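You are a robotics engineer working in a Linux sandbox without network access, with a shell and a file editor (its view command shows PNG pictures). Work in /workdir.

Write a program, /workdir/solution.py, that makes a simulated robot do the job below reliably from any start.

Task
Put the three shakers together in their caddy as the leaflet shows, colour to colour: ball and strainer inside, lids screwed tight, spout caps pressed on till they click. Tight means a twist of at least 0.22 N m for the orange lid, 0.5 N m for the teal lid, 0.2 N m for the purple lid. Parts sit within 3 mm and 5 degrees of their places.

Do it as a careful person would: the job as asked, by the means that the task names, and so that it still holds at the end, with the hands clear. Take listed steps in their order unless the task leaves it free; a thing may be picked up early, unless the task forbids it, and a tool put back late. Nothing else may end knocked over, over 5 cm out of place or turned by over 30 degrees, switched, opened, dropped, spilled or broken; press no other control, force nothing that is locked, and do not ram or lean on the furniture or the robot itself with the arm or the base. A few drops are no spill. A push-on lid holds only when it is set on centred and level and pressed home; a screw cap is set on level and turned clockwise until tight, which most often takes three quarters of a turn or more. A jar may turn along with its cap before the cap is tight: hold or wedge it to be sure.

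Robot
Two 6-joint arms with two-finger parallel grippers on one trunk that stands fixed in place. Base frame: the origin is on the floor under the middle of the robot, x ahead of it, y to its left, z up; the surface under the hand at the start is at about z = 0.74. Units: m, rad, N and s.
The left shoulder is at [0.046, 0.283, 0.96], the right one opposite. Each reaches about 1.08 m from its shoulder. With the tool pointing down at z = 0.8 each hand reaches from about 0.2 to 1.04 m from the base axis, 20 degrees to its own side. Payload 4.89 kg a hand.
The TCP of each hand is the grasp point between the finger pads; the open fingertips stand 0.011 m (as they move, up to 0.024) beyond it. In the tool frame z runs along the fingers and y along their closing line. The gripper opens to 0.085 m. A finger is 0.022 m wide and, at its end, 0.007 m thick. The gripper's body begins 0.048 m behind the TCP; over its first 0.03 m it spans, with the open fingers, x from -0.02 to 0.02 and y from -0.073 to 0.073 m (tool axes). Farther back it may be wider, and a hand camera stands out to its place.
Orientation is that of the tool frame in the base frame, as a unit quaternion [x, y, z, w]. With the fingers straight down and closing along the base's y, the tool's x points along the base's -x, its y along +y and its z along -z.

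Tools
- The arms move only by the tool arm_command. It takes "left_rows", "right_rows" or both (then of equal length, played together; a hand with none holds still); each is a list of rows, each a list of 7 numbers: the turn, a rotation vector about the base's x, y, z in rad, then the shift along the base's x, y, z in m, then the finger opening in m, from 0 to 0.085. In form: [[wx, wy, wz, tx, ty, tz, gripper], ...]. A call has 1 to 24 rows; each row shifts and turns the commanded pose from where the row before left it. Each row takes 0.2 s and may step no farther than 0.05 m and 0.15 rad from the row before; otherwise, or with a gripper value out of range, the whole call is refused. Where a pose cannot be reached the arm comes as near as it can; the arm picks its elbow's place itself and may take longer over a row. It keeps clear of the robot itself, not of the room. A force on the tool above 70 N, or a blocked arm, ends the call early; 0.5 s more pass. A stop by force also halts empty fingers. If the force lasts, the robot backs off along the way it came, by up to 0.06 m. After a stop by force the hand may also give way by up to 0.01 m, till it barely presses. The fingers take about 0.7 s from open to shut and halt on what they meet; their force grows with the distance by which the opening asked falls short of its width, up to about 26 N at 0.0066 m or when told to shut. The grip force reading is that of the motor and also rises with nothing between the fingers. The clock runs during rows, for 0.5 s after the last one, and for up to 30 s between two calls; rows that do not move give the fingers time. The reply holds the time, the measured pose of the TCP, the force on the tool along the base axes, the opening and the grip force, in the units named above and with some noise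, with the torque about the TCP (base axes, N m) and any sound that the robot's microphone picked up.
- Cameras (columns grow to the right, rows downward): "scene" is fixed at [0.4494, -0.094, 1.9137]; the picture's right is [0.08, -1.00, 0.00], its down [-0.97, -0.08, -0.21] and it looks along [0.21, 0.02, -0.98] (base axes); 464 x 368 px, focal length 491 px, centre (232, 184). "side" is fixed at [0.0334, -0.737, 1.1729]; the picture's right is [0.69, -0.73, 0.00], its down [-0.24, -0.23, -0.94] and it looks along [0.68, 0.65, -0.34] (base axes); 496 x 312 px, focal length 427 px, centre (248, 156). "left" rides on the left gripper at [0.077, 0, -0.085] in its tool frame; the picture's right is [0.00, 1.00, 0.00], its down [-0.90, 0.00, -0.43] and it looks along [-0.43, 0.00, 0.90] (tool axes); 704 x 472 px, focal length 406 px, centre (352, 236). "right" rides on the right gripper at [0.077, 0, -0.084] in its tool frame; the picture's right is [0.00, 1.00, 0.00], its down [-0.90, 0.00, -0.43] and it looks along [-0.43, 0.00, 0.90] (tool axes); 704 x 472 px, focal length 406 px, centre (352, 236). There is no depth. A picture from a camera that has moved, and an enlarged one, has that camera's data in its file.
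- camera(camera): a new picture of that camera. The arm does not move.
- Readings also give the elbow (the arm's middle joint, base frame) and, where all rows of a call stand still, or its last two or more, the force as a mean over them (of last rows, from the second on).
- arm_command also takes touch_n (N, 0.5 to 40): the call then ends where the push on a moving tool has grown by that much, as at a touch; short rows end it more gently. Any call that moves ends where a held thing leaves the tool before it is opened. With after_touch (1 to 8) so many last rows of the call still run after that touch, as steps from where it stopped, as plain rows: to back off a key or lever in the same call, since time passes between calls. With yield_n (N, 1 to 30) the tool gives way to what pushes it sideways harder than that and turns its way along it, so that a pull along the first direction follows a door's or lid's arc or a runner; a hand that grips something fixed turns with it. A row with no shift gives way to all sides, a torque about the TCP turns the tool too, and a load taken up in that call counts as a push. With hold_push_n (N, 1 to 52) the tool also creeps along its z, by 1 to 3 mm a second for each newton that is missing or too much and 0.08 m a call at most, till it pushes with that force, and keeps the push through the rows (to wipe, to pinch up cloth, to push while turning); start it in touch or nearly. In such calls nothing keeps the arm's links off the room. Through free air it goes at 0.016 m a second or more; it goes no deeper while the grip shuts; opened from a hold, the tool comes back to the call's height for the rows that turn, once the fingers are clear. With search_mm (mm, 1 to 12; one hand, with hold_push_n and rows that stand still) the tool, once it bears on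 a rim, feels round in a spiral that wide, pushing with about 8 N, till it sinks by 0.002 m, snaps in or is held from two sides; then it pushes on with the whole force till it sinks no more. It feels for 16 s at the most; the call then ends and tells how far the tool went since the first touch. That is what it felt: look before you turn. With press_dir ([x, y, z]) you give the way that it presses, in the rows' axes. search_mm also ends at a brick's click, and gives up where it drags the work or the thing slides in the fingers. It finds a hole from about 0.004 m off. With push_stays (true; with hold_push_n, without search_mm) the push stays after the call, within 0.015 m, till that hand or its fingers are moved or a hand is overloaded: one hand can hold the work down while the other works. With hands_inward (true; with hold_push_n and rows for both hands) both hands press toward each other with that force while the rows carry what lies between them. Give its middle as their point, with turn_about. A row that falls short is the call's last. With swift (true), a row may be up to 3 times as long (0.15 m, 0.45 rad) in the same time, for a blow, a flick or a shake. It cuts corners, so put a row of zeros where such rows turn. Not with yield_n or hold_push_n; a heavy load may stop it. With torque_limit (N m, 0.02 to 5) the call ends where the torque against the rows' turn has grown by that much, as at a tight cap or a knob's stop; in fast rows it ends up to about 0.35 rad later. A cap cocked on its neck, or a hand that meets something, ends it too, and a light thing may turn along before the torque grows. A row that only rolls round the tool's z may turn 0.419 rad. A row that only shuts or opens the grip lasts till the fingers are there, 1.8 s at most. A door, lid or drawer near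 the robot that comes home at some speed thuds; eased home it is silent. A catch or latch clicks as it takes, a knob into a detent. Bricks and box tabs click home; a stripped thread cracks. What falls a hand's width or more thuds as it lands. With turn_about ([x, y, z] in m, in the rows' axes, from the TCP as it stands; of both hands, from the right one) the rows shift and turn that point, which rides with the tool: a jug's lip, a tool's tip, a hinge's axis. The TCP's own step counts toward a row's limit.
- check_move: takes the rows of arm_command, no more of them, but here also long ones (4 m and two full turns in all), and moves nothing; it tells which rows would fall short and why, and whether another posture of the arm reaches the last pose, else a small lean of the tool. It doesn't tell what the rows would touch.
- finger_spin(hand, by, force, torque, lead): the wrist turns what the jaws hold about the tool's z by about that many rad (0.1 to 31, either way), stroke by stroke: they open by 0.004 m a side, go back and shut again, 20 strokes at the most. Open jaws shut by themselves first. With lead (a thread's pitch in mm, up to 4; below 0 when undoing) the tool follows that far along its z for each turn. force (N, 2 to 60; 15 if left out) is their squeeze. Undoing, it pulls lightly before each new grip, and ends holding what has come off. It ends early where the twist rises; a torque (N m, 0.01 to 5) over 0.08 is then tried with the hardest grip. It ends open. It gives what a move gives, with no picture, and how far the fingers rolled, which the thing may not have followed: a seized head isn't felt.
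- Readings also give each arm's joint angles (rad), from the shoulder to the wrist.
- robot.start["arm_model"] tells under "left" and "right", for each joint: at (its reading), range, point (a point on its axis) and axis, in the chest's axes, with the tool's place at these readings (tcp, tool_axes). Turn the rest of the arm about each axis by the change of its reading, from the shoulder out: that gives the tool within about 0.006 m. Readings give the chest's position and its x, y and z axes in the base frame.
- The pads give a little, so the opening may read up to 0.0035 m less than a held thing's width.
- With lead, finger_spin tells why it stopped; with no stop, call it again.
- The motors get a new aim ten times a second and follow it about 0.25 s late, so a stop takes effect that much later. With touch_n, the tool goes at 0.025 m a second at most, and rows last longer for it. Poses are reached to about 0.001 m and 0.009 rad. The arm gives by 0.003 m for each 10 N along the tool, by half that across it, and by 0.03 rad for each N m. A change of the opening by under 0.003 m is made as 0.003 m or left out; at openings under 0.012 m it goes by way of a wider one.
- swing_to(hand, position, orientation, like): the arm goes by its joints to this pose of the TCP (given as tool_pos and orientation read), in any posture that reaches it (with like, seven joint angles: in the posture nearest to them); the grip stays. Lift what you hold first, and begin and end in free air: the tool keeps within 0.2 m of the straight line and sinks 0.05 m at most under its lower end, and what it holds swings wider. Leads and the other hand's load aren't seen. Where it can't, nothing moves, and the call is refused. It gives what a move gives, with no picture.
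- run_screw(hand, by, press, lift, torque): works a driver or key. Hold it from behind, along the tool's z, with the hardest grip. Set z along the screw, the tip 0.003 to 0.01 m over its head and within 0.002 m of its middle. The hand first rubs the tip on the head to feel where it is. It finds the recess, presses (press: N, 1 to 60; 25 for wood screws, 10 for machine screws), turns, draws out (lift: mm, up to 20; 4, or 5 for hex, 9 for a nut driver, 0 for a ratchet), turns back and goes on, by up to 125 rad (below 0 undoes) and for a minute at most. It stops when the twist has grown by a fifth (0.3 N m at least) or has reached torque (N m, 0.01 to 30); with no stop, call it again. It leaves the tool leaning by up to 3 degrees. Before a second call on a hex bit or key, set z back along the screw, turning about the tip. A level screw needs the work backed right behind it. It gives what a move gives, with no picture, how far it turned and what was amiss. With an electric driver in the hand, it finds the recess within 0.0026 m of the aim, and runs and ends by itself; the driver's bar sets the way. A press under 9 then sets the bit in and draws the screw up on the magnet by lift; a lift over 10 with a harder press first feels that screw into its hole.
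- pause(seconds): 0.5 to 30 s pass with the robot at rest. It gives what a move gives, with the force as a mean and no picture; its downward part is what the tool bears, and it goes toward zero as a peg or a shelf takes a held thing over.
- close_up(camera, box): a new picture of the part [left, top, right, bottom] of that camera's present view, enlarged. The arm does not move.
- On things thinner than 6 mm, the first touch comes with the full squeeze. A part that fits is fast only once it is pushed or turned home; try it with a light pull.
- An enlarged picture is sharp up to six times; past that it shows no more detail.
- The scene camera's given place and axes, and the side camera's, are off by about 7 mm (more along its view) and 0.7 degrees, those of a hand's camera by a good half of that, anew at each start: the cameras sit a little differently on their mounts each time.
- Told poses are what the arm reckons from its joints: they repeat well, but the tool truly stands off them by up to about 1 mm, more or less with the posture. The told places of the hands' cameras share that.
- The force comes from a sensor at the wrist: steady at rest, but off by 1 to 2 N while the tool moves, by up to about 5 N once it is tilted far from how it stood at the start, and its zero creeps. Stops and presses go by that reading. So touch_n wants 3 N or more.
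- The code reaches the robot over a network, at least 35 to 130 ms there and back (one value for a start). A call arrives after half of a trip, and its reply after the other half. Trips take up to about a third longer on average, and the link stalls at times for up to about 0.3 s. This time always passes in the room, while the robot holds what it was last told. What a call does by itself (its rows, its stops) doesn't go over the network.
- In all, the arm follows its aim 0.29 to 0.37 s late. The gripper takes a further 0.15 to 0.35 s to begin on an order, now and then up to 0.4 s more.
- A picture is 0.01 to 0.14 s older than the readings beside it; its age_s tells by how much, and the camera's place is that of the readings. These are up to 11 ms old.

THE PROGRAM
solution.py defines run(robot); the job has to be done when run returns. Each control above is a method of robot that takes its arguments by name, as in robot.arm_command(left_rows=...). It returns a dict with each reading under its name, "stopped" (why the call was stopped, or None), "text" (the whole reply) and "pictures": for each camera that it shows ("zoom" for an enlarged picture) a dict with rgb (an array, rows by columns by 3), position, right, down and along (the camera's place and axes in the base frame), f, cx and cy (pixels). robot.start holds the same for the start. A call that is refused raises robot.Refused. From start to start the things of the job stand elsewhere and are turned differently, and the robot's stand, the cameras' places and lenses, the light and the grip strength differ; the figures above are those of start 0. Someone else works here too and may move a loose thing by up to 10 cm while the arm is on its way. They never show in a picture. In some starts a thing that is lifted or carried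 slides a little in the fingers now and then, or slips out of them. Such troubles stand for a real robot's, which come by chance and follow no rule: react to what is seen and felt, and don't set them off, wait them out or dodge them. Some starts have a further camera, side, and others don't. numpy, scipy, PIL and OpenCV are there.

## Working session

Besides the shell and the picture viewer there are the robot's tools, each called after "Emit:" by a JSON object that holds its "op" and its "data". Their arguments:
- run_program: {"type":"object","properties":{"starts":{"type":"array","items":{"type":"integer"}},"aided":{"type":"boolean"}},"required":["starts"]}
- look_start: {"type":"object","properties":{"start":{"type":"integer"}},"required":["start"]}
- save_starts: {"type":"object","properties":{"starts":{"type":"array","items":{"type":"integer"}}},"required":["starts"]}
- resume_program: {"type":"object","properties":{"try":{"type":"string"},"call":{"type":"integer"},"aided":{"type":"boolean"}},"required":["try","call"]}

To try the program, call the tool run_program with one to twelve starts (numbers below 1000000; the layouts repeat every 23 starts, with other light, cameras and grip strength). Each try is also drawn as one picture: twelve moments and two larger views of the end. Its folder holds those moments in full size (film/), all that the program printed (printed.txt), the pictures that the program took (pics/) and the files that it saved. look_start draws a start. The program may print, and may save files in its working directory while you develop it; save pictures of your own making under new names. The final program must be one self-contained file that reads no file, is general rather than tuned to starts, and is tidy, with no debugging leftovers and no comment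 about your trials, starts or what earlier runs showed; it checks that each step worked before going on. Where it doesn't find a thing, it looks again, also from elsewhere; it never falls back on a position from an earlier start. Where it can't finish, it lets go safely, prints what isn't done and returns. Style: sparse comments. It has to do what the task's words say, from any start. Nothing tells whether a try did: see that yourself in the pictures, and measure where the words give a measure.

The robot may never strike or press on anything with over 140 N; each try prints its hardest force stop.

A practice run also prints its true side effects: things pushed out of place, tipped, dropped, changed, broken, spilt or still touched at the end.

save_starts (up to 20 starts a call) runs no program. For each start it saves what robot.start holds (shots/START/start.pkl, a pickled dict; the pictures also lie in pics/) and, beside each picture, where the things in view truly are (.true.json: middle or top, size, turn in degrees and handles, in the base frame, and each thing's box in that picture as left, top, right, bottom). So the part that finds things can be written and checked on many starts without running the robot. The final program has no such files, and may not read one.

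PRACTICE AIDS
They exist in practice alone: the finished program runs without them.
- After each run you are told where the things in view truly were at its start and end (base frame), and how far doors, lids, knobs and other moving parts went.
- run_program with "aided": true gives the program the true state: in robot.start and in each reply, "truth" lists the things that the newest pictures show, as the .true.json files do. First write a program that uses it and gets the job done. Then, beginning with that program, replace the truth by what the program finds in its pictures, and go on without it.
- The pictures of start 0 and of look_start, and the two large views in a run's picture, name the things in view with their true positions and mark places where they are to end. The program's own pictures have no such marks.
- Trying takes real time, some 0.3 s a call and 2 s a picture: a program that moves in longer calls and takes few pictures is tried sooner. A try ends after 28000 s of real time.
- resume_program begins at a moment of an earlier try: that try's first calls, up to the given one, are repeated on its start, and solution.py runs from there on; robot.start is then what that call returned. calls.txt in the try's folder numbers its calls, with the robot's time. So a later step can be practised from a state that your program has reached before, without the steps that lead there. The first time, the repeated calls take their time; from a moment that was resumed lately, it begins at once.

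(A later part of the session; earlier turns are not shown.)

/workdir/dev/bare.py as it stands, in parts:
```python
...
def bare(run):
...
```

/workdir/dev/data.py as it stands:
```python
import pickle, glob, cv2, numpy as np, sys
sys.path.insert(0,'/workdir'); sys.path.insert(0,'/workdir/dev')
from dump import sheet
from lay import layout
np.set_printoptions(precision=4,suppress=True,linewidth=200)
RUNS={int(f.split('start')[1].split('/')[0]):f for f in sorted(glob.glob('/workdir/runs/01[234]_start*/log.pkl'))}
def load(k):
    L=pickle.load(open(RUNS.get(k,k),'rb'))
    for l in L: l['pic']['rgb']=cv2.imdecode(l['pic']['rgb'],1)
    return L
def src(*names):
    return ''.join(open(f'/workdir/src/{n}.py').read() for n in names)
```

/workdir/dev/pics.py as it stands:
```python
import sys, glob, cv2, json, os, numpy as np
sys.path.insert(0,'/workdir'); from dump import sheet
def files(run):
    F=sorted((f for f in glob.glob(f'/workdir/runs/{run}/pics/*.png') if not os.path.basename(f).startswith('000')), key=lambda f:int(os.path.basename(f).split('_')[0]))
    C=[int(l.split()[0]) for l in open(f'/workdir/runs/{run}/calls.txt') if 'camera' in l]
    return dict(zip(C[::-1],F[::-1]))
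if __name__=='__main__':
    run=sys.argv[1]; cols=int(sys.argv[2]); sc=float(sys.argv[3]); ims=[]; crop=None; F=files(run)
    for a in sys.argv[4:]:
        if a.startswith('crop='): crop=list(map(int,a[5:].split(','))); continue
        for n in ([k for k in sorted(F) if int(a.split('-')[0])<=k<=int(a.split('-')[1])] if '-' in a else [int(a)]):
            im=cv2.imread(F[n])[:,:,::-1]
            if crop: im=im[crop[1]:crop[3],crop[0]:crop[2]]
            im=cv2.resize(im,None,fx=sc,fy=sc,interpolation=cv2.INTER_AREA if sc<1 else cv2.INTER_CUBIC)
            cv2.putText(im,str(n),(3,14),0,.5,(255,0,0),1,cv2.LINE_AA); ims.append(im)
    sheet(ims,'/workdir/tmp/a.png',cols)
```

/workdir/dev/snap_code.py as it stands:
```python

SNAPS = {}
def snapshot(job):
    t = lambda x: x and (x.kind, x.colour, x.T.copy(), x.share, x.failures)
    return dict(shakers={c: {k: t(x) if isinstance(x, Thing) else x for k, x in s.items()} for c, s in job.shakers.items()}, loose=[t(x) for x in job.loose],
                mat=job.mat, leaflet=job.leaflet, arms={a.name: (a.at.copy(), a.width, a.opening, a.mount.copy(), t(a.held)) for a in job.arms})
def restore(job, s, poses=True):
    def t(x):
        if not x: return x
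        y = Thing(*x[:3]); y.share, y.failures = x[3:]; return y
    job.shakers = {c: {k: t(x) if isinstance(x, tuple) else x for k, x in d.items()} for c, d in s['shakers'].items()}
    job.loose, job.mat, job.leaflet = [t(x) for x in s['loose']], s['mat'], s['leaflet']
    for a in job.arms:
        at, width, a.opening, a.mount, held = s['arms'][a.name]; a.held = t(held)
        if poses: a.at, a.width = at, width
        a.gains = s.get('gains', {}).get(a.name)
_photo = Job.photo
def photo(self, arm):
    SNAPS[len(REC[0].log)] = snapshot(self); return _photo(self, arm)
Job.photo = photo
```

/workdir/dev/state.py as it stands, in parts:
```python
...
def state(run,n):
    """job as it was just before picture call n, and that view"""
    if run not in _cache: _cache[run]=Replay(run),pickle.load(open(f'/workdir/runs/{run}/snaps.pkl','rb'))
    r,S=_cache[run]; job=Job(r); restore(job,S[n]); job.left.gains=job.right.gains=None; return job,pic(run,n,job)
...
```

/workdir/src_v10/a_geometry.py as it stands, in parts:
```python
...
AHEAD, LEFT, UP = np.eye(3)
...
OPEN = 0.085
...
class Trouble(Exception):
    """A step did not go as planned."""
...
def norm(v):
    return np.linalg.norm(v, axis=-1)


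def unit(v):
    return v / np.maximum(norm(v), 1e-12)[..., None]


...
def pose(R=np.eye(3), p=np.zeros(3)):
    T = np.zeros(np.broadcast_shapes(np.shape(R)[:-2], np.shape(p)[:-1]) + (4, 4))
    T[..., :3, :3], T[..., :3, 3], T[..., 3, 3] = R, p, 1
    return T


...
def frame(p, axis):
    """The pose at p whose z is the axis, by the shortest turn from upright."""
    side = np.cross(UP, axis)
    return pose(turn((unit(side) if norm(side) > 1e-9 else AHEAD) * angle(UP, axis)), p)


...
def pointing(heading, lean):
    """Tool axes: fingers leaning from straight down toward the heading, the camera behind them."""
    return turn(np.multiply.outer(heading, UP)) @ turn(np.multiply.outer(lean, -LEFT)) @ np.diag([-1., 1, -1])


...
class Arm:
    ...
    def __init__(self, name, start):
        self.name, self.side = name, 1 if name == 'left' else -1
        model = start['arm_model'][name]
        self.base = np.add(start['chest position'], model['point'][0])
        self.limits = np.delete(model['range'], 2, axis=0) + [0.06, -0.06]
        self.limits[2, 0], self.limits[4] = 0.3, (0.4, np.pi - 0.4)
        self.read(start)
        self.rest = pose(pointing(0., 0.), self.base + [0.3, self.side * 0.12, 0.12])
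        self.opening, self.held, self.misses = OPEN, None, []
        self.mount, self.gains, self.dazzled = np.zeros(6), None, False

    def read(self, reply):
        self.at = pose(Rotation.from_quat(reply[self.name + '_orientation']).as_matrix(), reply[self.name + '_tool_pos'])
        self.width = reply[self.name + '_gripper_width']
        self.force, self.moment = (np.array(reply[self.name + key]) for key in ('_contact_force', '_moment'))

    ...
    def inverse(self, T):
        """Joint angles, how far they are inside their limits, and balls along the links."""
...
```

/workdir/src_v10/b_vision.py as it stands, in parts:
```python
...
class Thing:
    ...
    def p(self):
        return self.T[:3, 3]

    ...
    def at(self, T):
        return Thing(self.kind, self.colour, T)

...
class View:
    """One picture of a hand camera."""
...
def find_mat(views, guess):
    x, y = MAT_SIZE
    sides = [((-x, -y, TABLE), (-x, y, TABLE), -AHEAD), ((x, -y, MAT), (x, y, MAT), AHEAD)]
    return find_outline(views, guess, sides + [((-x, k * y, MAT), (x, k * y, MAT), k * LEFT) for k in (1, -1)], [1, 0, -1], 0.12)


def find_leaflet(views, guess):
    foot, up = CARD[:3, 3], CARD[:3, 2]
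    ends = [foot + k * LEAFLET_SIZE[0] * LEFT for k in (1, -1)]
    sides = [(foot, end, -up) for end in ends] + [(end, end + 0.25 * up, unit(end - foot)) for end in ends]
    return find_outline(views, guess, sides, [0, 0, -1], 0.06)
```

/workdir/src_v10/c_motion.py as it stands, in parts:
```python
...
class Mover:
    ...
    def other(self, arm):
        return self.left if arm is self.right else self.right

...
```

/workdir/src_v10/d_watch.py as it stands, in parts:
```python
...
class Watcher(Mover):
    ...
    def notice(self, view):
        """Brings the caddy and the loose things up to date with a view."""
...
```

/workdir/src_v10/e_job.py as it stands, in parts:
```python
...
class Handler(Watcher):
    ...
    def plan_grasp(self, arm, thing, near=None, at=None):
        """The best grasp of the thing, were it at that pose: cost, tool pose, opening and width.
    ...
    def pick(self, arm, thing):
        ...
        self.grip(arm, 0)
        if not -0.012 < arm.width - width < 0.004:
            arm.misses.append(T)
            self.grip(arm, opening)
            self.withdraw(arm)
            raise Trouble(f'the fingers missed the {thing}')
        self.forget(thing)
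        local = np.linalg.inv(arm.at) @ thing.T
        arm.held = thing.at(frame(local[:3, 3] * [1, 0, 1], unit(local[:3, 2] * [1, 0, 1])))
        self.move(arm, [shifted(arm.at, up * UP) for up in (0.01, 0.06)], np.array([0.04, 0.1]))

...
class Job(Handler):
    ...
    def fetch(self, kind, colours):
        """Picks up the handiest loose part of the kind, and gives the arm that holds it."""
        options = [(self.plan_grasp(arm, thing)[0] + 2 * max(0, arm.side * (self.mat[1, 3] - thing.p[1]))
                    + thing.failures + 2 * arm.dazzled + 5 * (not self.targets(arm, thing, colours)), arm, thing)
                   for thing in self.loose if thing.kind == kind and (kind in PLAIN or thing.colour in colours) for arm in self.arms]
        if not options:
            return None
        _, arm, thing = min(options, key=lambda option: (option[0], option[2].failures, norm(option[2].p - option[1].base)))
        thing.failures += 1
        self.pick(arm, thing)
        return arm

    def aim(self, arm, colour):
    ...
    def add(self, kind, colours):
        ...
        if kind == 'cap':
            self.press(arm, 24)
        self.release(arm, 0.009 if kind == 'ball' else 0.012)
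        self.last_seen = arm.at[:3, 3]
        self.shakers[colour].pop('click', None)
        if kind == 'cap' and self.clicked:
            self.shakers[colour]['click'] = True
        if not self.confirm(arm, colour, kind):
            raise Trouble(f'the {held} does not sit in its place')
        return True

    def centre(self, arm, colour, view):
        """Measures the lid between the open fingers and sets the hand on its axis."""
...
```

View /workdir/tmp/a.png

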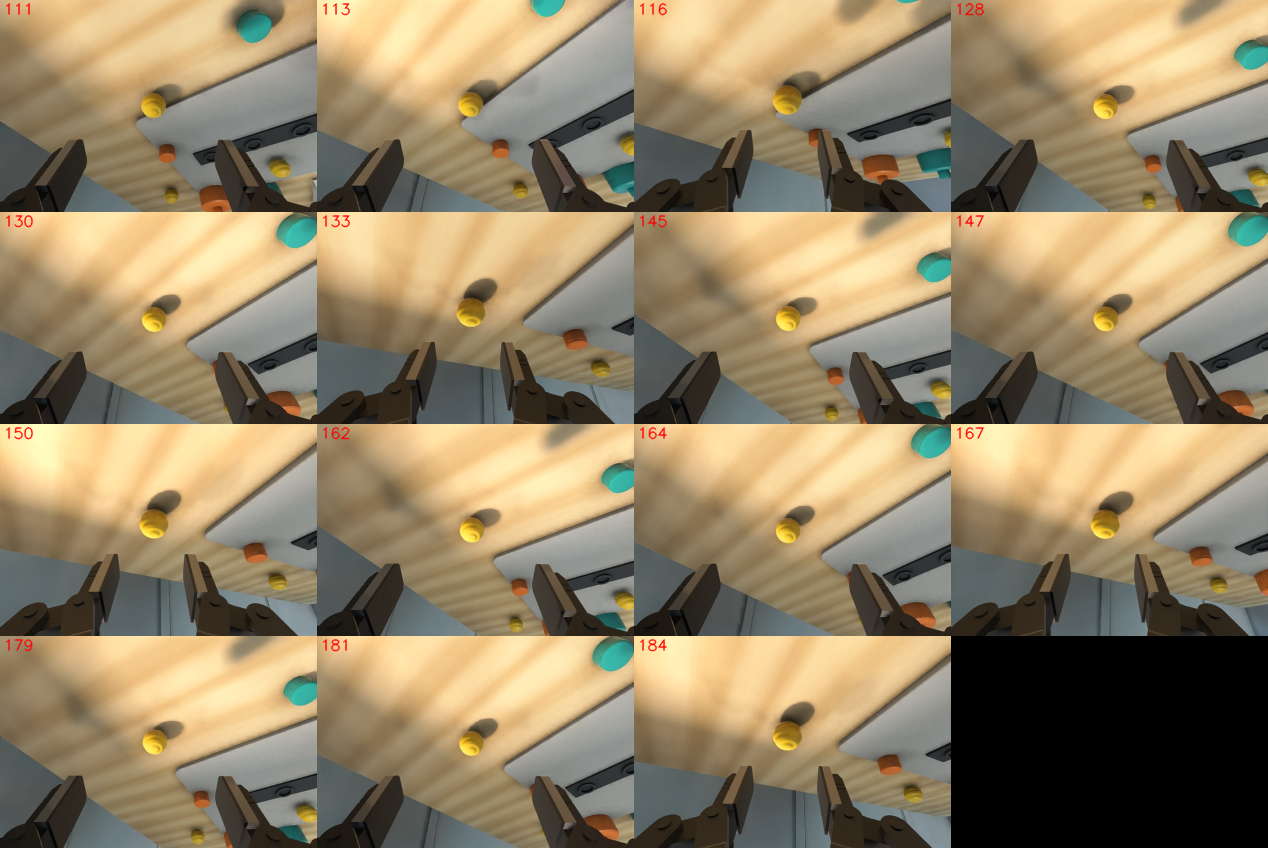

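```bash
cd /workdir; export OMP_NUM_THREADS=1; cat dev/state.py | head -40; cat > tmp/r43.py <<'E'
import sys; sys.path.insert(0,'/workdir/dev')
exec(open('/workdir/dev/state.py').read())
class F: start=pickle.load(open('/workdir/shots/500043/start.pkl','rb'))
job=Job(F())
print(F.start['chest position'], job.right.base, job.left.base)
for x in (.6,.65,.7,.745,.76,.8,.85):
  print(x,[[ (round(float(a.inverse(pose(pointing(0.,0.),np.array([[x,y,z+.06]])))[1][0]),2)) for a in job.arms] for y in (0.075,-.02,-.115) for z in (.878,)])
E
python tmp/r43.py; grep -h "shaker caddy" -r runs/*/printed.txt 2>/dev/null | head -3; python - <<'E'
import json,glob
xs={}
for f in glob.glob('/workdir/shots/*/pics/000_scene.true.json'):
    d=json.load(open(f)); n=int(f.split('/')[3])
    L=d if isinstance(d,list) else d.get('things',d)
    for t in L:
        if 'caddy' in t.get('name',''): xs.setdefault(n%23,[]).append((n,t.get('middle')))
for k in sorted(xs): print(k,xs[k][:4])
E
```

```text
import sys, time; sys.path.insert(0,'/workdir/dev')
from replay import *
from data import src
np.set_printoptions(precision=4,suppress=True,linewidth=200)
exec(src('a_geometry','b_vision','c_motion','d_watch','e_job'))
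exec(open('/workdir/dev/snap_code.py').read().split('_photo =')[0]); draw=drawer(globals())
_cache={}
def state(run,n):
    """job as it was just before picture call n, and that view"""
    if run not in _cache: _cache[run]=Replay(run),pickle.load(open(f'/workdir/runs/{run}/snaps.pkl','rb'))
    r,S=_cache[run]; job=Job(r); restore(job,S[n]); job.left.gains=job.right.gains=None; return job,pic(run,n,job)
def pic(run,n,job):
    r,S=_cache[run]; c=r.log[n][1]['camera']; arm=getattr(job,c); arm.at,arm.width=S[n]['arms'][c][:2]
    for a in job.arms:
        if a.gains is None:
            k=[k for k in sorted(S) if r.log[k][1]['camera']==a.name][0]; View(dict(r.log[k][2]['pictures'][a.name],rgb=cv2.imread(r.F[k])[:,:,::-1].copy()),a)
    v=View(dict(r.log[n][2]['pictures'][c],rgb=cv2.imread(r.F[n])[:,:,::-1].copy()),arm); v.truth=r.log[n][2].get('truth'); return v
def shots(run):
    return sorted(pickle.load(open(f'/workdir/runs/{run}/snaps.pkl','rb')))
def out(ims,cols): sheet(ims,'/workdir/tmp/a.png',cols)
[-0.0, 0.0, 0.96] [ 0.06 -0.42  0.96] [0.06 0.42 0.96]
0.6 [[1.17, 0.97], [1.11, 1.17], [0.86, 1.14]]
0.65 [[1.15, 0.81], [0.96, 1.05], [0.69, 1.17]]
0.7 [[0.99, 0.62], [0.78, 0.88], [0.48, 1.06]]
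0.745 [[0.83, 0.41], [0.6, 0.7], [0.22, 0.9]]
0.76 [[0.77, 0.32], [0.52, 0.64], [0.09, 0.84]]
0.8 [[0.58, -0.05], [0.29, 0.43], [-0.3, 0.67]]
0.85 [[0.28, -0.3], [-0.3, 0.03], [-0.3, 0.39]]
{'stopped': None, '2.32 times; it has an f, cx and cy of its own': '', 'truth': [{'name': 'shaker caddy', 'centre': [0.745, -0.02, 0.766], 'size': [0.28, 0.084, 0.036], 'yaw': -90.0, 'tilt': 0, 'foot_top_z': [0.748, 0.784]}, {'name': 'orange shaker cup', 'centre': [0.482, 0.203, 0.795], 'size': [0.054, 0.054, 0.11], 'yaw': 119.0, 'tilt': 0, 'foot_top_z': [0.74, 0.85]}, {'name': 'mixing ball', 'centre': [0.835, -0.497, 0.755], 'size': [0.03, 0.03, 0.03], 'yaw': 114.0, 'tilt': 0, 'foot_top_z': [0.74, 0.77]}, {'name': 'white strainer', 'centre': [0.637, -0.037, 0.759], 'size': [0.053, 0.053, 0.022], 'yaw': 31.0, 'tilt': 0, 'foot_top_z': [0.748, 0.77]}, {'name': 'teal shaker cup', 'centre': [0.786, 0.51, 0.795], 'size': [0.054, 0.054, 0.11], 'yaw': -52.0, 'tilt': 0, 'foot_top_z': [0.74, 0.85]}, {'name': 'mixing ball', 'centre': [0.817, -0.291, 0.763], 'size': [0.03, 0.03, 0.03], 'yaw': -113.0, 'tilt': 0, 'foot_top_z': [0.748, 0.778]}, {'name': 'white strainer', 'centre': [0.632, 0.363, 0.759], 'size': [0.053, 0.053, 0.022], 'yaw': 97.0, 'tilt': 0, 'foot_top_z': [0.748, 0.77]}, {'name': 'purple shaker cup', 'centre': [0.795, 0.199, 0.803], 'size': [0.054, 0.054, 0.11], 'yaw': 39.0, 'tilt': 0, 'foot_top_z': [0.748, 0.858]}, {'name': 'mixing ball', 'centre': [0.608, -0.406, 0.755], 'size': [0.03, 0.03, 0.03], 'yaw': -179.0, 'tilt': 0, 'foot_top_z': [0.74, 0.77]}, {'name': 'white strainer', 'centre': [0.631, 0.16, 0.759], 'size': [0.053, 0.053, 0.022], 'yaw': 94.0, 'tilt': 0, 'foot_top_z': [0.748, 0.77]}, {'name': 'orange lid', 'centre': [0.878, -0.419, 0.77], 'size': [0.061, 0.061, 0.045], 'yaw':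 -23.0, 'tilt': 0, 'foot_top_z': [0.748, 0.793]}, {'name': 'orange spout cap', 'centre': [0.7, -0.436, 0.757], 'size': [0.026, 0.026, 0.018], 'yaw': -141.0, 'tilt': 0, 'foot_top_z': [0.748, 0.766]}, {'name': 'teal lid', 'centre': [0.92, -0.329, 0.767], 'size': [0.061, 0.061, 0.045], 'yaw': -15.0, 'tilt': 9, 'foot_top_z': [0.739, 0.795]}, {'name': 'teal spout cap', 'centre': [0.576, -0.279, 0.749], 'size': [0.026, 0.026, 0.018], 'yaw': 180.0, 'tilt': 0, 'foot_top_z': [0.74, 0.758]}, {'name': 'purple lid', 'centre': [0.605, -0.188, 0.767], 'size': [0.061, 0.061, 0.045], 'yaw': 39.0, 'tilt': 10, 'foot_top_z': [0.738, 0.797]}, {'name': 'purple spout cap', 'centre': [0.827, -0.029, 0.757], 'size': [0.026, 0.026, 0.018], 'yaw': -156.0, 'tilt': 0, 'foot_top_z': [0.748, 0.766]}]}
{'stopped': None, 't': 1.9, 'left_tool_pos': [0.6504, 0.2268, 1.0722], 'left_orientation': [0.0, 1.0, 0.0, 0.0], 'left_contact_force': [-0.7, -0.4, -1.3], 'left_moment': [0.07, -0.08, -0.01], 'left_gripper_width': 0.0852, 'left_grip_force': 0.0, 'left_joint angles': [0.099, 0.283, 0.0, 1.428, 1.709, 1.571, 0.098], 'left_elbow': [0.1769, 0.401, 1.3681], 'right_tool_pos': [0.5905, -0.2209, 1.0602], 'right_orientation': [0.001, 1.0, 0.0, 0.0], 'right_contact_force': [0.0, 0.2, 0.1], 'right_moment': [-0.02, 0.01, 0.0], 'right_gripper_width': 0.0852, 'right_grip_force': 0.1, 'right_joint angles': [0.12, 0.155, 0.0, 1.614, 1.77, 1.571, 0.122], 'right_elbow': [0.125, -0.4052, 1.3799], "left joints allow a turn about the tool's z of": [3.142, -2.967], 'chest position': [0.0001, -0.0001, 0.9599], 'chest axes': [[1.0, 0.0, 0.0], [0.0, 1.0, 0.0], [0.0, 0.0, 1.0]], 'truth': [{'name': 'shaker caddy', 'centre': [0.745, -0.02, 0.766], 'size': [0.28, 0.084, 0.036], 'yaw': -90.0, 'tilt': 0, 'foot_top_z': [0.748, 0.784]},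 {'name': 'orange shaker cup', 'centre': [0.482, 0.203, 0.795], 'size': [0.054, 0.054, 0.11], 'yaw': 119.0, 'tilt': 0, 'foot_top_z': [0.74, 0.85]}, {'name': 'mixing ball', 'centre': [0.835, -0.497, 0.755], 'size': [0.03, 0.03, 0.03], 'yaw': 114.0, 'tilt': 0, 'foot_top_z': [0.74, 0.77]}, {'name': 'white strainer', 'centre': [0.637, -0.037, 0.759], 'size': [0.053, 0.053, 0.022], 'yaw': 31.0, 'tilt': 0, 'foot_top_z': [0.748, 0.77]}, {'name': 'teal shaker cup', 'centre': [0.786, 0.51, 0.795], 'size': [0.054, 0.054, 0.11], 'yaw': -52.0, 'tilt': 0, 'foot_top_z': [0.74, 0.85]}, {'name': 'mixing ball', 'centre': [0.817, -0.291, 0.763], 'size': [0.03, 0.03, 0.03], 'yaw': -113.0, 'tilt': 0, 'foot_top_z': [0.748, 0.778]}, {'name': 'white strainer', 'centre': [0.632, 0.363, 0.759], 'size': [0.053, 0.053, 0.022], 'yaw': 97.0, 'tilt': 0, 'foot_top_z': [0.748, 0.77]}, {'name': 'purple shaker cup', 'centre': [0.795, 0.199, 0.803], 'size': [0.054, 0.054, 0.11], 'yaw': 39.0, 'tilt': 0, 'foot_top_z': [0.748, 0.858]}, {'name': 'mixing ball', 'centre': [0.608, -0.406, 0.755], 'size': [0.03, 0.03, 0.03], 'yaw': -179.0, 'tilt': 0, 'foot_top_z': [0.74, 0.77]}, {'name': 'white strainer', 'centre': [0.631, 0.16, 0.759], 'size': [0.053, 0.053, 0.022], 'yaw': 94.0, 'tilt': 0, 'foot_top_z': [0.748, 0.77]}, {'name': 'orange lid', 'centre': [0.878, -0.419, 0.77], 'size': [0.061, 0.061, 0.045], 'yaw': -23.0, 'tilt': 0, 'foot_top_z': [0.748, 0.793]}, {'name': 'orange spout cap', 'centre': [0.7, -0.436, 0.757], 'size': [0.026, 0.026, 0.018], 'yaw': -141.0, 'tilt': 0, 'foot_top_z': [0.748, 0.766]}, {'name': 'teal lid', 'centre': [0.92, -0.329, 0.767], 'size': [0.061, 0.061, 0.045], 'yaw': -15.0, 'tilt': 9, 'foot_top_z': [0.739, 0.795]}, {'name': 'teal spout cap', 'centre': [0.576, -0.279, 0.749], 'size':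 [0.026, 0.026, 0.018], 'yaw': 180.0, 'tilt': 0, 'foot_top_z': [0.74, 0.758]}, {'name': 'purple lid', 'centre': [0.605, -0.188, 0.767], 'size': [0.061, 0.061, 0.045], 'yaw': 39.0, 'tilt': 10, 'foot_top_z': [0.738, 0.797]}, {'name': 'purple spout cap', 'centre': [0.827, -0.029, 0.757], 'size': [0.026, 0.026, 0.018], 'yaw': -156.0, 'tilt': 0, 'foot_top_z': [0.748, 0.766]}]}
[('shaker caddy', -91.0, [0.584, -0.152, 0.766]), ('teal shaker cup', 136.0, [0.607, -0.461, 0.777])]
0 [(500043, None), (138, None), (0, None), (115, None)]
1 [(139, None), (116, None), (1, None)]
2 [(2, None), (117, None), (140, None)]
3 [(3, None), (118, None), (141, None)]
4 [(119, None), (142, None), (4, None)]
5 [(5, None), (120, None), (143, None)]
6 [(144, None), (6, None), (121, None)]
7 [(145, None), (122, None), (7, None)]
8 [(8, None), (100, None), (146, None), (123, None)]
9 [(147, None), (9, None), (124, None), (101, None)]
10 [(102, None), (125, None), (148, None), (10, None)]
11 [(11, None), (126, None), (149, None), (103, None)]
12 [(104, None), (150, None), (127, None), (12, None)]
13 [(151, None), (128, None), (13, None), (105, None)]
14 [(106, None), (152, None), (14, None), (129, None)]
15 [(130, None), (15, None), (107, None), (153, None)]
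16 [(108, None), (131, None), (154, None), (16, None)]
17 [(17, None), (132, None), (109, None), (155, None)]
18 [(156, None), (133, None), (110, None), (18, None)]
19 [(134, None), (19, None), (157, None), (111, None)]
20 [(158, None), (112, None), (20, None), (135, None)]
21 [(159, None), (113, None), (21, None), (136, None)]
22 [(400222, None), (400038, None), (400314, None), (400084, None)]
```

```bash
cd /workdir; export OMP_NUM_THREADS=1; cat > tmp/r43.py <<'E'
import sys; sys.path.insert(0,'/workdir/dev')
exec(open('/workdir/dev/bare.py').read())
run='040_start500043'
job,view=bare(run); F=files(run); N=sorted(F)
print([(n,F[n][-9:-4]) for n in N[:16]])
V=[view(N[0]),view(N[5]),view(N[6]),view(N[11]),view(N[12])]
job.mat=find_mat(V,job.mat); job.leaflet=find_leaflet(V,job.mat@pose(p=.16*AHEAD))
print(job.mat,job.leaflet)
for v in V: job.notice(v)
for t in job.loose: print(t,t.p,round(t.tilt,2))
for n in (111,113,116,128,130,133,150):
    v=view(n); print(n,v.arm.at[:3,3],v.arm.at[:3,2])
for t in job.loose:
    if t.kind=='ball':
        c,T,o,w=job.plan_grasp(job.right,t); print(t.p,c,None if T is None else (T[:3,2]))
E
python tmp/r43.py; python dev/pics.py 040_start500043 4 0.45 1-32
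```

```text
[(3, 'right'), (5, 'right'), (7, 'right'), (9, 'right'), (11, 'right'), (13, 'right'), (15, 'right'), (18, '_left'), (20, '_left'), (22, '_left'), (24, '_left'), (26, '_left'), (28, '_left'), (30, '_left'), (32, '_left'), (34, '_left')]
[[ 1.     -0.0037  0.      0.7623]
 [ 0.0037  1.      0.     -0.0204]
 [ 0.      0.      1.      0.    ]
 [ 0.      0.      0.      1.    ]] [[ 1.     -0.0037  0.      0.9344]
 [ 0.0037  1.      0.     -0.0267]
 [ 0.      0.      1.      0.    ]
 [ 0.      0.      0.      1.    ]]
orange lid [ 0.8839 -0.4236  0.7678] 0.01
orange cup [0.4826 0.2024 0.7959] 0.01
teal cap [ 0.5745 -0.2749  0.7549] 0.37
purple lid [ 0.6061 -0.1884  0.7668] 0.2
purple cap [ 0.8271 -0.0292  0.758 ] 0.46
teal lid [ 0.922  -0.3298  0.7652] 0.16
yellow ball [ 0.8367 -0.499   0.7531] 0.0
yellow ball [ 0.8202 -0.2913  0.7565] 0.0
orange cap [ 0.7066 -0.4387  0.7506] 0.15
yellow ball [ 0.6083 -0.4064  0.7562] 0.0
teal cup [0.7866 0.5092 0.7962] 0.02
purple cup [0.7951 0.1988 0.8028] 0.01
white strainer [0.6314 0.3627 0.7601] 0.02
white strainer [0.6299 0.1604 0.7605] 0.0
111 [ 0.5658 -0.3819  0.8653] [ 0.2161 -0.1204 -0.9689]
113 [ 0.5744 -0.3712  0.8655] [ 0.1766 -0.1865 -0.9665]
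116 [ 0.5758 -0.3768  0.8327] [ 0.3647 -0.3398 -0.8669]
128 [ 0.5124 -0.4164  0.8641] [ 0.218  -0.1279 -0.9675]
130 [ 0.5196 -0.4056  0.8637] [ 0.181  -0.1772 -0.9674]
133 [ 0.5362 -0.4017  0.833 ] [ 0.2124 -0.4491 -0.8679]
150 [ 0.5351 -0.4025  0.8328] [ 0.229  -0.4463 -0.8651]
[ 0.8367 -0.499   0.7531] 0.041362509292798194 [ 0.  0. -1.]
[ 0.8202 -0.2913  0.7565] 0.43538580259856585 [ 0.  0. -1.]
[ 0.6083 -0.4064  0.7562] 0.0037342104690285295 [ 0.  0. -1.]
```

```bash
cd /workdir; export OMP_NUM_THREADS=1; cat build.sh; cat dev/tail.py; cat > tmp/r43.py <<'E'
import sys; sys.path.insert(0,'/workdir/dev')
exec(open('/workdir/dev/bare.py').read())
run='040_start500043'
job,view=bare(run); F=files(run); N=sorted(F)
V=[view(N[0]),view(N[5]),view(N[6]),view(N[11]),view(N[12])]
job.mat=find_mat(V,job.mat); job.leaflet=find_leaflet(V,job.mat@pose(p=.16*AHEAD))
for v in V: job.notice(v)
for n in N[13:]:
    if n>135: break
    before={id(t):t.p.copy() for t in job.loose}; keep=list(job.loose)
    v=view(n); job.notice(v)
    print(n,v.arm.name,v.arm.at[:3,3],v.arm.at[:3,2],[(str(t),t.p) for t in job.loose if id(t) not in before or norm(before[id(t)]-t.p)>.005], [str(t) for t in keep if t not in job.loose])
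E
python tmp/r43.py
```

```text
#!/bin/bash
cd /workdir
cat src/a_geometry.py src/b_vision.py src/c_motion.py src/d_watch.py src/e_job.py > solution.py
[ "$1" = final ] || cat dev/tail.py ${2:-} >> solution.py
python -m py_compile solution.py && python -m pyflakes solution.py 2>/dev/null; wc -l solution.py


import sys, pickle, time, traceback, functools
np.set_printoptions(precision=4, suppress=True, linewidth=200)
TRACE, DEPTH, REC = [], [0], [None]

def pack(r):
    r = dict(r); r['pictures'] = {k: {a: b for a, b in v.items() if a != 'rgb'} for k, v in r.get('pictures', {}).items()}
    return r

class Recorder:
    def __init__(s, robot):
        s.r, s.start, s.Refused, s.log, s.t, s.truth = robot, robot.start, robot.Refused, [('start', {}, pack(robot.start))], 0, None
    def __getattr__(s, name):
        def call(**k):
            try: r = getattr(s.r, name)(**k)
            except s.r.Refused as e:
                s.log.append((name, k, str(e))); raise
            s.log.append((name, k, pack(r))); s.t = r.get('t', s.t); s.truth = r.get('truth') or s.truth
            if r.get('stopped'): note('   STOP', r['stopped'][:110])
            if 'heard' in r['text']: note('   HEARD', r['text'].split('heard')[1][:50].replace('\n', ' '))
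            return r
        return call

def note(*a):
    TRACE.append(f'{len(REC[0].log) - 1:4d} {REC[0].t:6.1f} ' + '  ' * DEPTH[0] + ' '.join(map(str, a)))

def show(x):
    if isinstance(x, Thing):
        s = f'<{x} {x.p} tilt {np.degrees(x.tilt):.1f} sh {x.share:.2f}'
        near = [t for t in REC[0].truth or () if x.kind in t['name'].split()[-1] and norm(x.p - t['centre']) < .03]
        if near: s += f' err {np.round(1000 * (x.p - near[0]["centre"]), 1)} ttilt {near[0]["tilt"]}'
        return s + '>'
    if isinstance(x, Arm): return x.name
    if isinstance(x, View): return 'view'
    if isinstance(x, np.ndarray) and x.shape == (4, 4): return f'T{x[:3, 3]} z{np.round(x[:3, 2], 2)} y{np.round(x[:3, 1], 2)}'
    if isinstance(x, (list, tuple)): return '[' + ', '.join(map(show, x)) + ']'
    if isinstance(x, float): return f'{x:.4f}'
    return str(x)

def traced(cls, name, result=True):
    f = getattr(cls, name)
    def g(self, *a, **k):
        note(name, *map(show, a)); DEPTH[0] += 1
        try:
            r = f(self, *a, **k)
            if r is not None and result: note('->', show(r))
            if name in ('survey', 'search'):
                if name == 'survey': note('mat', show(self.mat), 'leaflet', show(self.leaflet), 'mounts', self.left.mount, self.right.mount); [note(show(t)) for t in self.things]
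                else: note('absent', self.absent)
            if name in ('study',): note('=', show(a[-1]))
            return r
        except Exception as e:
            if not hasattr(e, 'seen'):
                e.seen = 1; note('!!!', e)
                if not isinstance(e, Trouble): print('BUG', traceback.format_exc()[-900:])
            raise
        finally: DEPTH[0] -= 1
    setattr(cls, name, g)

for name in TRACED if 'TRACED' in globals() else 'survey locate_caddy study examine pick set_down add aim lower press confirm centre run_down hold_cup twist tighten click track nudge forget'.split():
    if hasattr(Job, name): traced(Job, name, name != 'study')

_identify = identify
def identify(views, *a):
    best = _identify(views, *a)
    if DEPTH[0] and sys._getframe(1).f_code.co_name in ('confirm', 'study'): note('id', len(views), show(best), f'lead {best.lead:.0f}')
    return best


SNAPS = {}
def snapshot(job):
    t = lambda x: x and (x.kind, x.colour, x.T.copy(), x.share, x.failures)
    return dict(shakers={c: {k: t(x) if isinstance(x, Thing) else x for k, x in s.items()} for c, s in job.shakers.items()}, loose=[t(x) for x in job.loose],
                mat=job.mat, leaflet=job.leaflet, arms={a.name: (a.at.copy(), a.width, a.opening, a.mount.copy(), t(a.held)) for a in job.arms}, gains={a.name: a.gains for a in job.arms})
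def restore(job, s, poses=True):
    def t(x):
        if not x: return x
        y = Thing(*x[:3]); y.share, y.failures = x[3:]; return y
    job.shakers = {c: {k: t(x) if isinstance(x, tuple) else x for k, x in d.items()} for c, d in s['shakers'].items()}
    job.loose, job.mat, job.leaflet = [t(x) for x in s['loose']], s['mat'], s['leaflet']
    for a in job.arms:
        at, width, a.opening, a.mount, held = s['arms'][a.name]; a.held = t(held)
        if poses: a.at, a.width = at, width
        a.gains = s.get('gains', {}).get(a.name)
_photo = Job.photo
def photo(self, arm):
    SNAPS[len(REC[0].log)] = snapshot(self); return _photo(self, arm)
Job.photo = photo

main = run
def run(robot):
    rec = REC[0] = Recorder(robot); t0, c0 = time.time(), time.process_time()
    try: main(rec)
    except Exception: print(traceback.format_exc()[-1500:])
    print(f'[sim {rec.t:.0f} s, calls {len(rec.log)}, pictures {sum(x[0] == "camera" for x in rec.log)}, real {time.time() - t0:.0f} s, cpu {time.process_time() - c0:.0f} s]')
    if 'REPLAY' not in globals():
        open('trace.txt', 'w').write('\n'.join(TRACE) + '\n'); pickle.dump(rec.log, open('log.pkl', 'wb')); pickle.dump(SNAPS, open('snaps.pkl', 'wb'))
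30 left [ 0.3972 -0.4136  0.9609] [ 0.0825 -0.0867 -0.9928] [] []
32 left [ 0.5188 -0.3843  0.9359] [ 0.2228 -0.2217 -0.9493] [] []
34 left [ 0.5884 -0.3241  1.0227] [ 0.2274 -0.2279 -0.9467] [] []
36 left [0.4123 0.4389 0.975 ] [-0.0892  0.0002 -0.996 ] [] []
38 left [0.5631 0.4396 0.9746] [-0.0978  0.0003 -0.9952] [] []
40 left [0.6929 0.441  0.9752] [-0.0888  0.0009 -0.996 ] [] []
42 left [0.8223 0.4403 0.9752] [-0.0957  0.0017 -0.9954] [] []
44 left [0.8951 0.4417 0.9365] [ 0.3201  0.0025 -0.9474] [] []
46 left [ 0.4152 -0.2603  0.9757] [-0.0878 -0.0003 -0.9961] [] []
48 left [ 0.5657 -0.2602  0.9749] [-0.0952 -0.0013 -0.9955] [('white strainer', array([ 0.636 , -0.0374,  0.7592]))] []
50 left [0.7423 0.1478 0.9423] [ 0.1792  0.182  -0.9668] [] []
52 left [0.7422 0.2516 0.9425] [ 0.1768 -0.1803 -0.9676] [] []
55 left [0.794  0.1997 0.916 ] [ 0.001   0.0018 -1.    ] [] []
61 left [ 0.7764 -0.1058  0.9134] [ 0.0064  0.0017 -1.    ] [] []
68 left [ 0.7048 -0.1144  0.9072] [ 0.2548  0.0005 -0.967 ] [] []
70 left [0.4294 0.1515 0.9349] [ 0.1784  0.1829 -0.9668] [] []
72 left [0.4302 0.2555 0.9358] [ 0.1755 -0.1721 -0.9693] [] []
75 left [0.4809 0.2038 0.9076] [ 0.0033 -0.0015 -1.    ] [] []
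81 left [0.7791 0.0758 0.912 ] [ 0.0037  0.0018 -1.    ] [] ['purple cup']
88 left [0.7055 0.075  0.9068] [ 0.2512  0.0042 -0.9679] [] []
90 left [0.7335 0.4583 0.9358] [ 0.184   0.1746 -0.9673] [] []
92 left [0.7339 0.5622 0.9356] [ 0.186  -0.1756 -0.9667] [] []
95 left [0.7864 0.5114 0.9076] [ 0.0024 -0.0045 -1.    ] [] []
102 left [ 0.7746 -0.0369  0.9111] [-0.0008  0.0006 -1.    ] [] []
109 left [ 0.7048 -0.0189  0.9065] [ 0.2565 -0.0002 -0.9666] [] ['purple cap']
111 left [ 0.5658 -0.3819  0.8653] [ 0.2161 -0.1204 -0.9689] [] []
113 left [ 0.5744 -0.3712  0.8655] [ 0.1766 -0.1865 -0.9665] [] []
116 left [ 0.5758 -0.3768  0.8327] [ 0.3647 -0.3398 -0.8669] [] ['yellow ball']
128 left [ 0.5124 -0.4164  0.8641] [ 0.218  -0.1279 -0.9675] [('yellow ball', array([ 0.5535, -0.4402,  0.7568])), ('yellow ball', array([ 0.8333, -0.4973,  0.7551]))] ['yellow ball']
130 left [ 0.5196 -0.4056  0.8637] [ 0.181  -0.1772 -0.9674] [] []
133 left [ 0.5362 -0.4017  0.833 ] [ 0.2124 -0.4491 -0.8679] [] []
```

View /workdir/tmp/a.png

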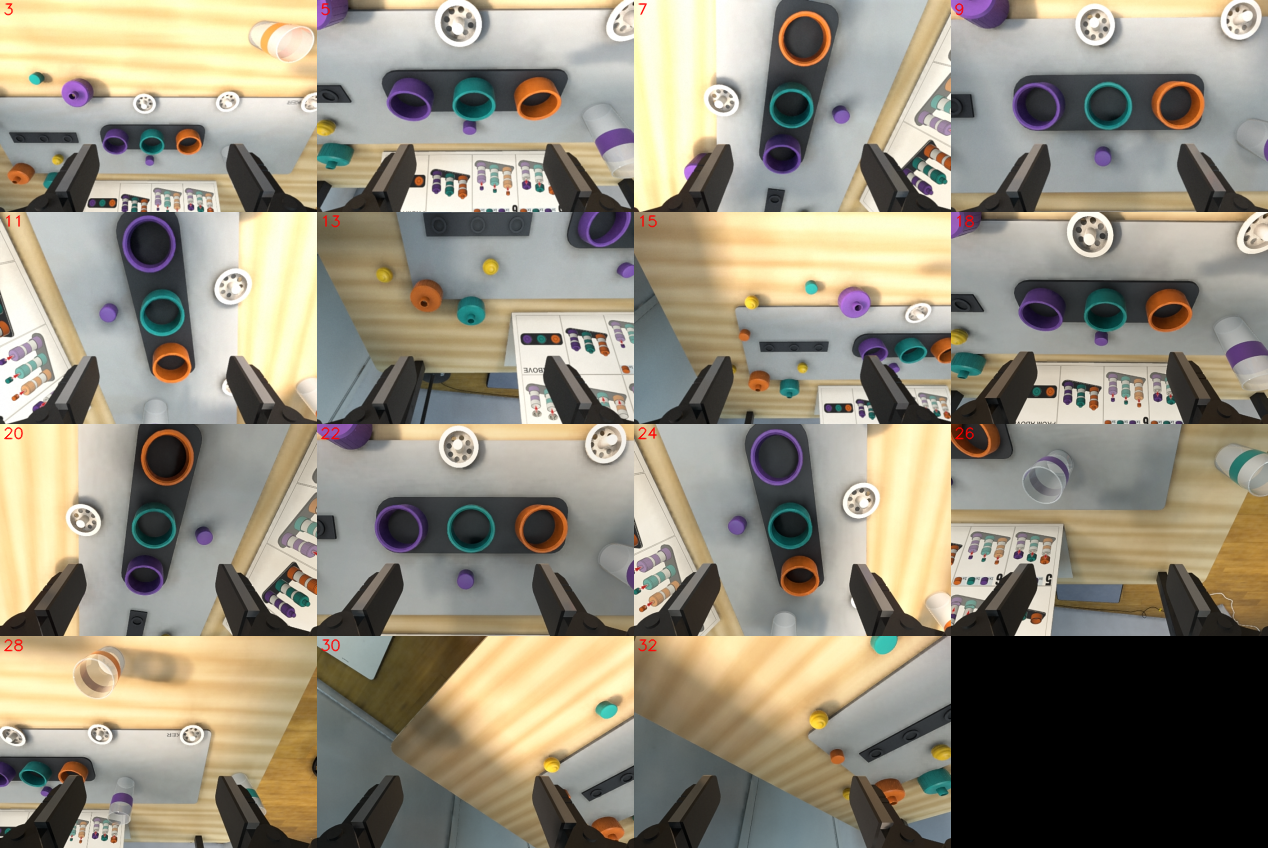

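```bash
cd /workdir; python - <<'E'
import re
def sub(f,a,b):
    s=open(f).read(); assert s.count(a)==1,(f,a,s.count(a)); open(f,'w').write(s.replace(a,b))
import glob
def anyf(a,b):
    fs=[f for f in glob.glob('src/*.py') if a in open(f).read()]; assert len(fs)==1,(a,fs); sub(fs[0],a,b)
anyf("""        arm.held = thing.at(frame(local[:3, 3] * [1, 0, 1], unit(local[:3, 2] * [1, 0, 1])))
""","""        axis = -UP if thing.kind == 'ball' else unit(local[:3, 2] * [1, 0, 1])
        arm.held = thing.at(frame(local[:3, 3] * [1, 0, 1], axis))
""")
anyf("self.opening, self.held, self.misses = OPEN, None, []","self.opening, self.held, self.misses, self.fetches = OPEN, None, [], 0")
anyf('''        """Picks up the handiest loose part of the kind, and gives the arm that holds it."""
        options = [(self.plan_grasp(arm, thing)[0] + 2 * max(0, arm.side * (self.mat[1, 3] - thing.p[1]))
                    + thing.failures''','''        """Picks up the handiest loose part of the kind, and gives the arm that holds it.
        An arm that has fetched often since a part last went in leaves it to the other."""
        options = [(self.plan_grasp(arm, thing)[0] + 2 * max(0, arm.side * (self.mat[1, 3] - thing.p[1])) + max(0, arm.fetches - 4)
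                    + thing.failures''')
anyf("""        thing.failures += 1
        self.pick(arm, thing)
""","""        thing.failures += 1
        arm.fetches += 1
        self.pick(arm, thing)
""")
anyf("""            raise Trouble(f'the {held} does not sit in its place')
        return True
""","""            raise Trouble(f'the {held} does not sit in its place')
        self.left.fetches = self.right.fetches = 0
        return True
""")
E
diff -r src src_v10; ls dev; cat dev/dazzle*.py 2>/dev/null; grep -l -i dazz dev/*.py
```

```text
diff -r src/a_geometry.py src_v10/a_geometry.py
147c147
<         self.opening, self.held, self.misses, self.fetches = OPEN, None, [], 0
---
>         self.opening, self.held, self.misses = OPEN, None, []
diff -r src/e_job.py src_v10/e_job.py
124,125c124
<         axis = -UP if thing.kind == 'ball' else unit(local[:3, 2] * [1, 0, 1])
<         arm.held = thing.at(frame(local[:3, 3] * [1, 0, 1], axis))
---
>         arm.held = thing.at(frame(local[:3, 3] * [1, 0, 1], unit(local[:3, 2] * [1, 0, 1])))
203,205c202,203
<         """Picks up the handiest loose part of the kind, and gives the arm that holds it.
<         An arm that has fetched often since a part last went in leaves it to the other."""
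<         options = [(self.plan_grasp(arm, thing)[0] + 2 * max(0, arm.side * (self.mat[1, 3] - thing.p[1])) + max(0, arm.fetches - 4)
---
>         """Picks up the handiest loose part of the kind, and gives the arm that holds it."""
>         options = [(self.plan_grasp(arm, thing)[0] + 2 * max(0, arm.side * (self.mat[1, 3] - thing.p[1]))
212d209
<         arm.fetches += 1
321d317
<         self.left.fetches = self.right.fetches = 0
ba.py
bare.py
cal0.py
cal1.py
cal2.npy
collect_tail.py
cols.py
data.py
dazzle.py
det.pkl
det0.py
det1.py
det1r.py
dims.py
drop.py
lay.py
lg.py
meas.py
mkresume.py
mksnap.py
mock.py
mounts.pkl
mounts_ba.pkl
overlay.py
pics.py
pv.py
replay.py
show.py
snap_code.py
state.py
t1.py
t2.py
t3.py
t4.py
t5.py
t_cal.py
t_kin.py
tail.py
tr.py
v0.py
vis.py

_View_init = View.__init__
def _bright(self, picture, arm):
    if arm.name == 'left' and not REAL[0]:
        picture = dict(picture, rgb=np.minimum(np.asarray(picture['rgb'], np.float32) * GAIN[0], 254))
    _View_init(self, picture, arm)
View.__init__ = _bright
REAL, GAIN, _run2 = [False], [2.], run
def run(robot):
    REAL[0] = np.median(robot.start['pictures']['right']['rgb']) > 240
    GAIN[0] = 270 / max(np.median(robot.start['pictures']['left']['rgb']), 115)
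    print('gain', GAIN, REAL)
    _run2(robot)
```

```bash
cd /workdir; cat > dev/dazzle_r.py <<'E'

_View_init = View.__init__
GAIN = []
def _bright(self, picture, arm):
    if arm.name == 'right':
        rgb = np.asarray(picture['rgb'], np.float32)
        if not GAIN:
            GAIN.append(max(1., 254 / np.percentile(rgb.max(2), 61))); print('gain', GAIN)
        picture = dict(picture, rgb=np.minimum(rgb * GAIN[0], 255))
    _View_init(self, picture, arm)
View.__init__ = _bright
E
./build.sh dev dev/dazzle_r.py
```

```text
1712 solution.py
```

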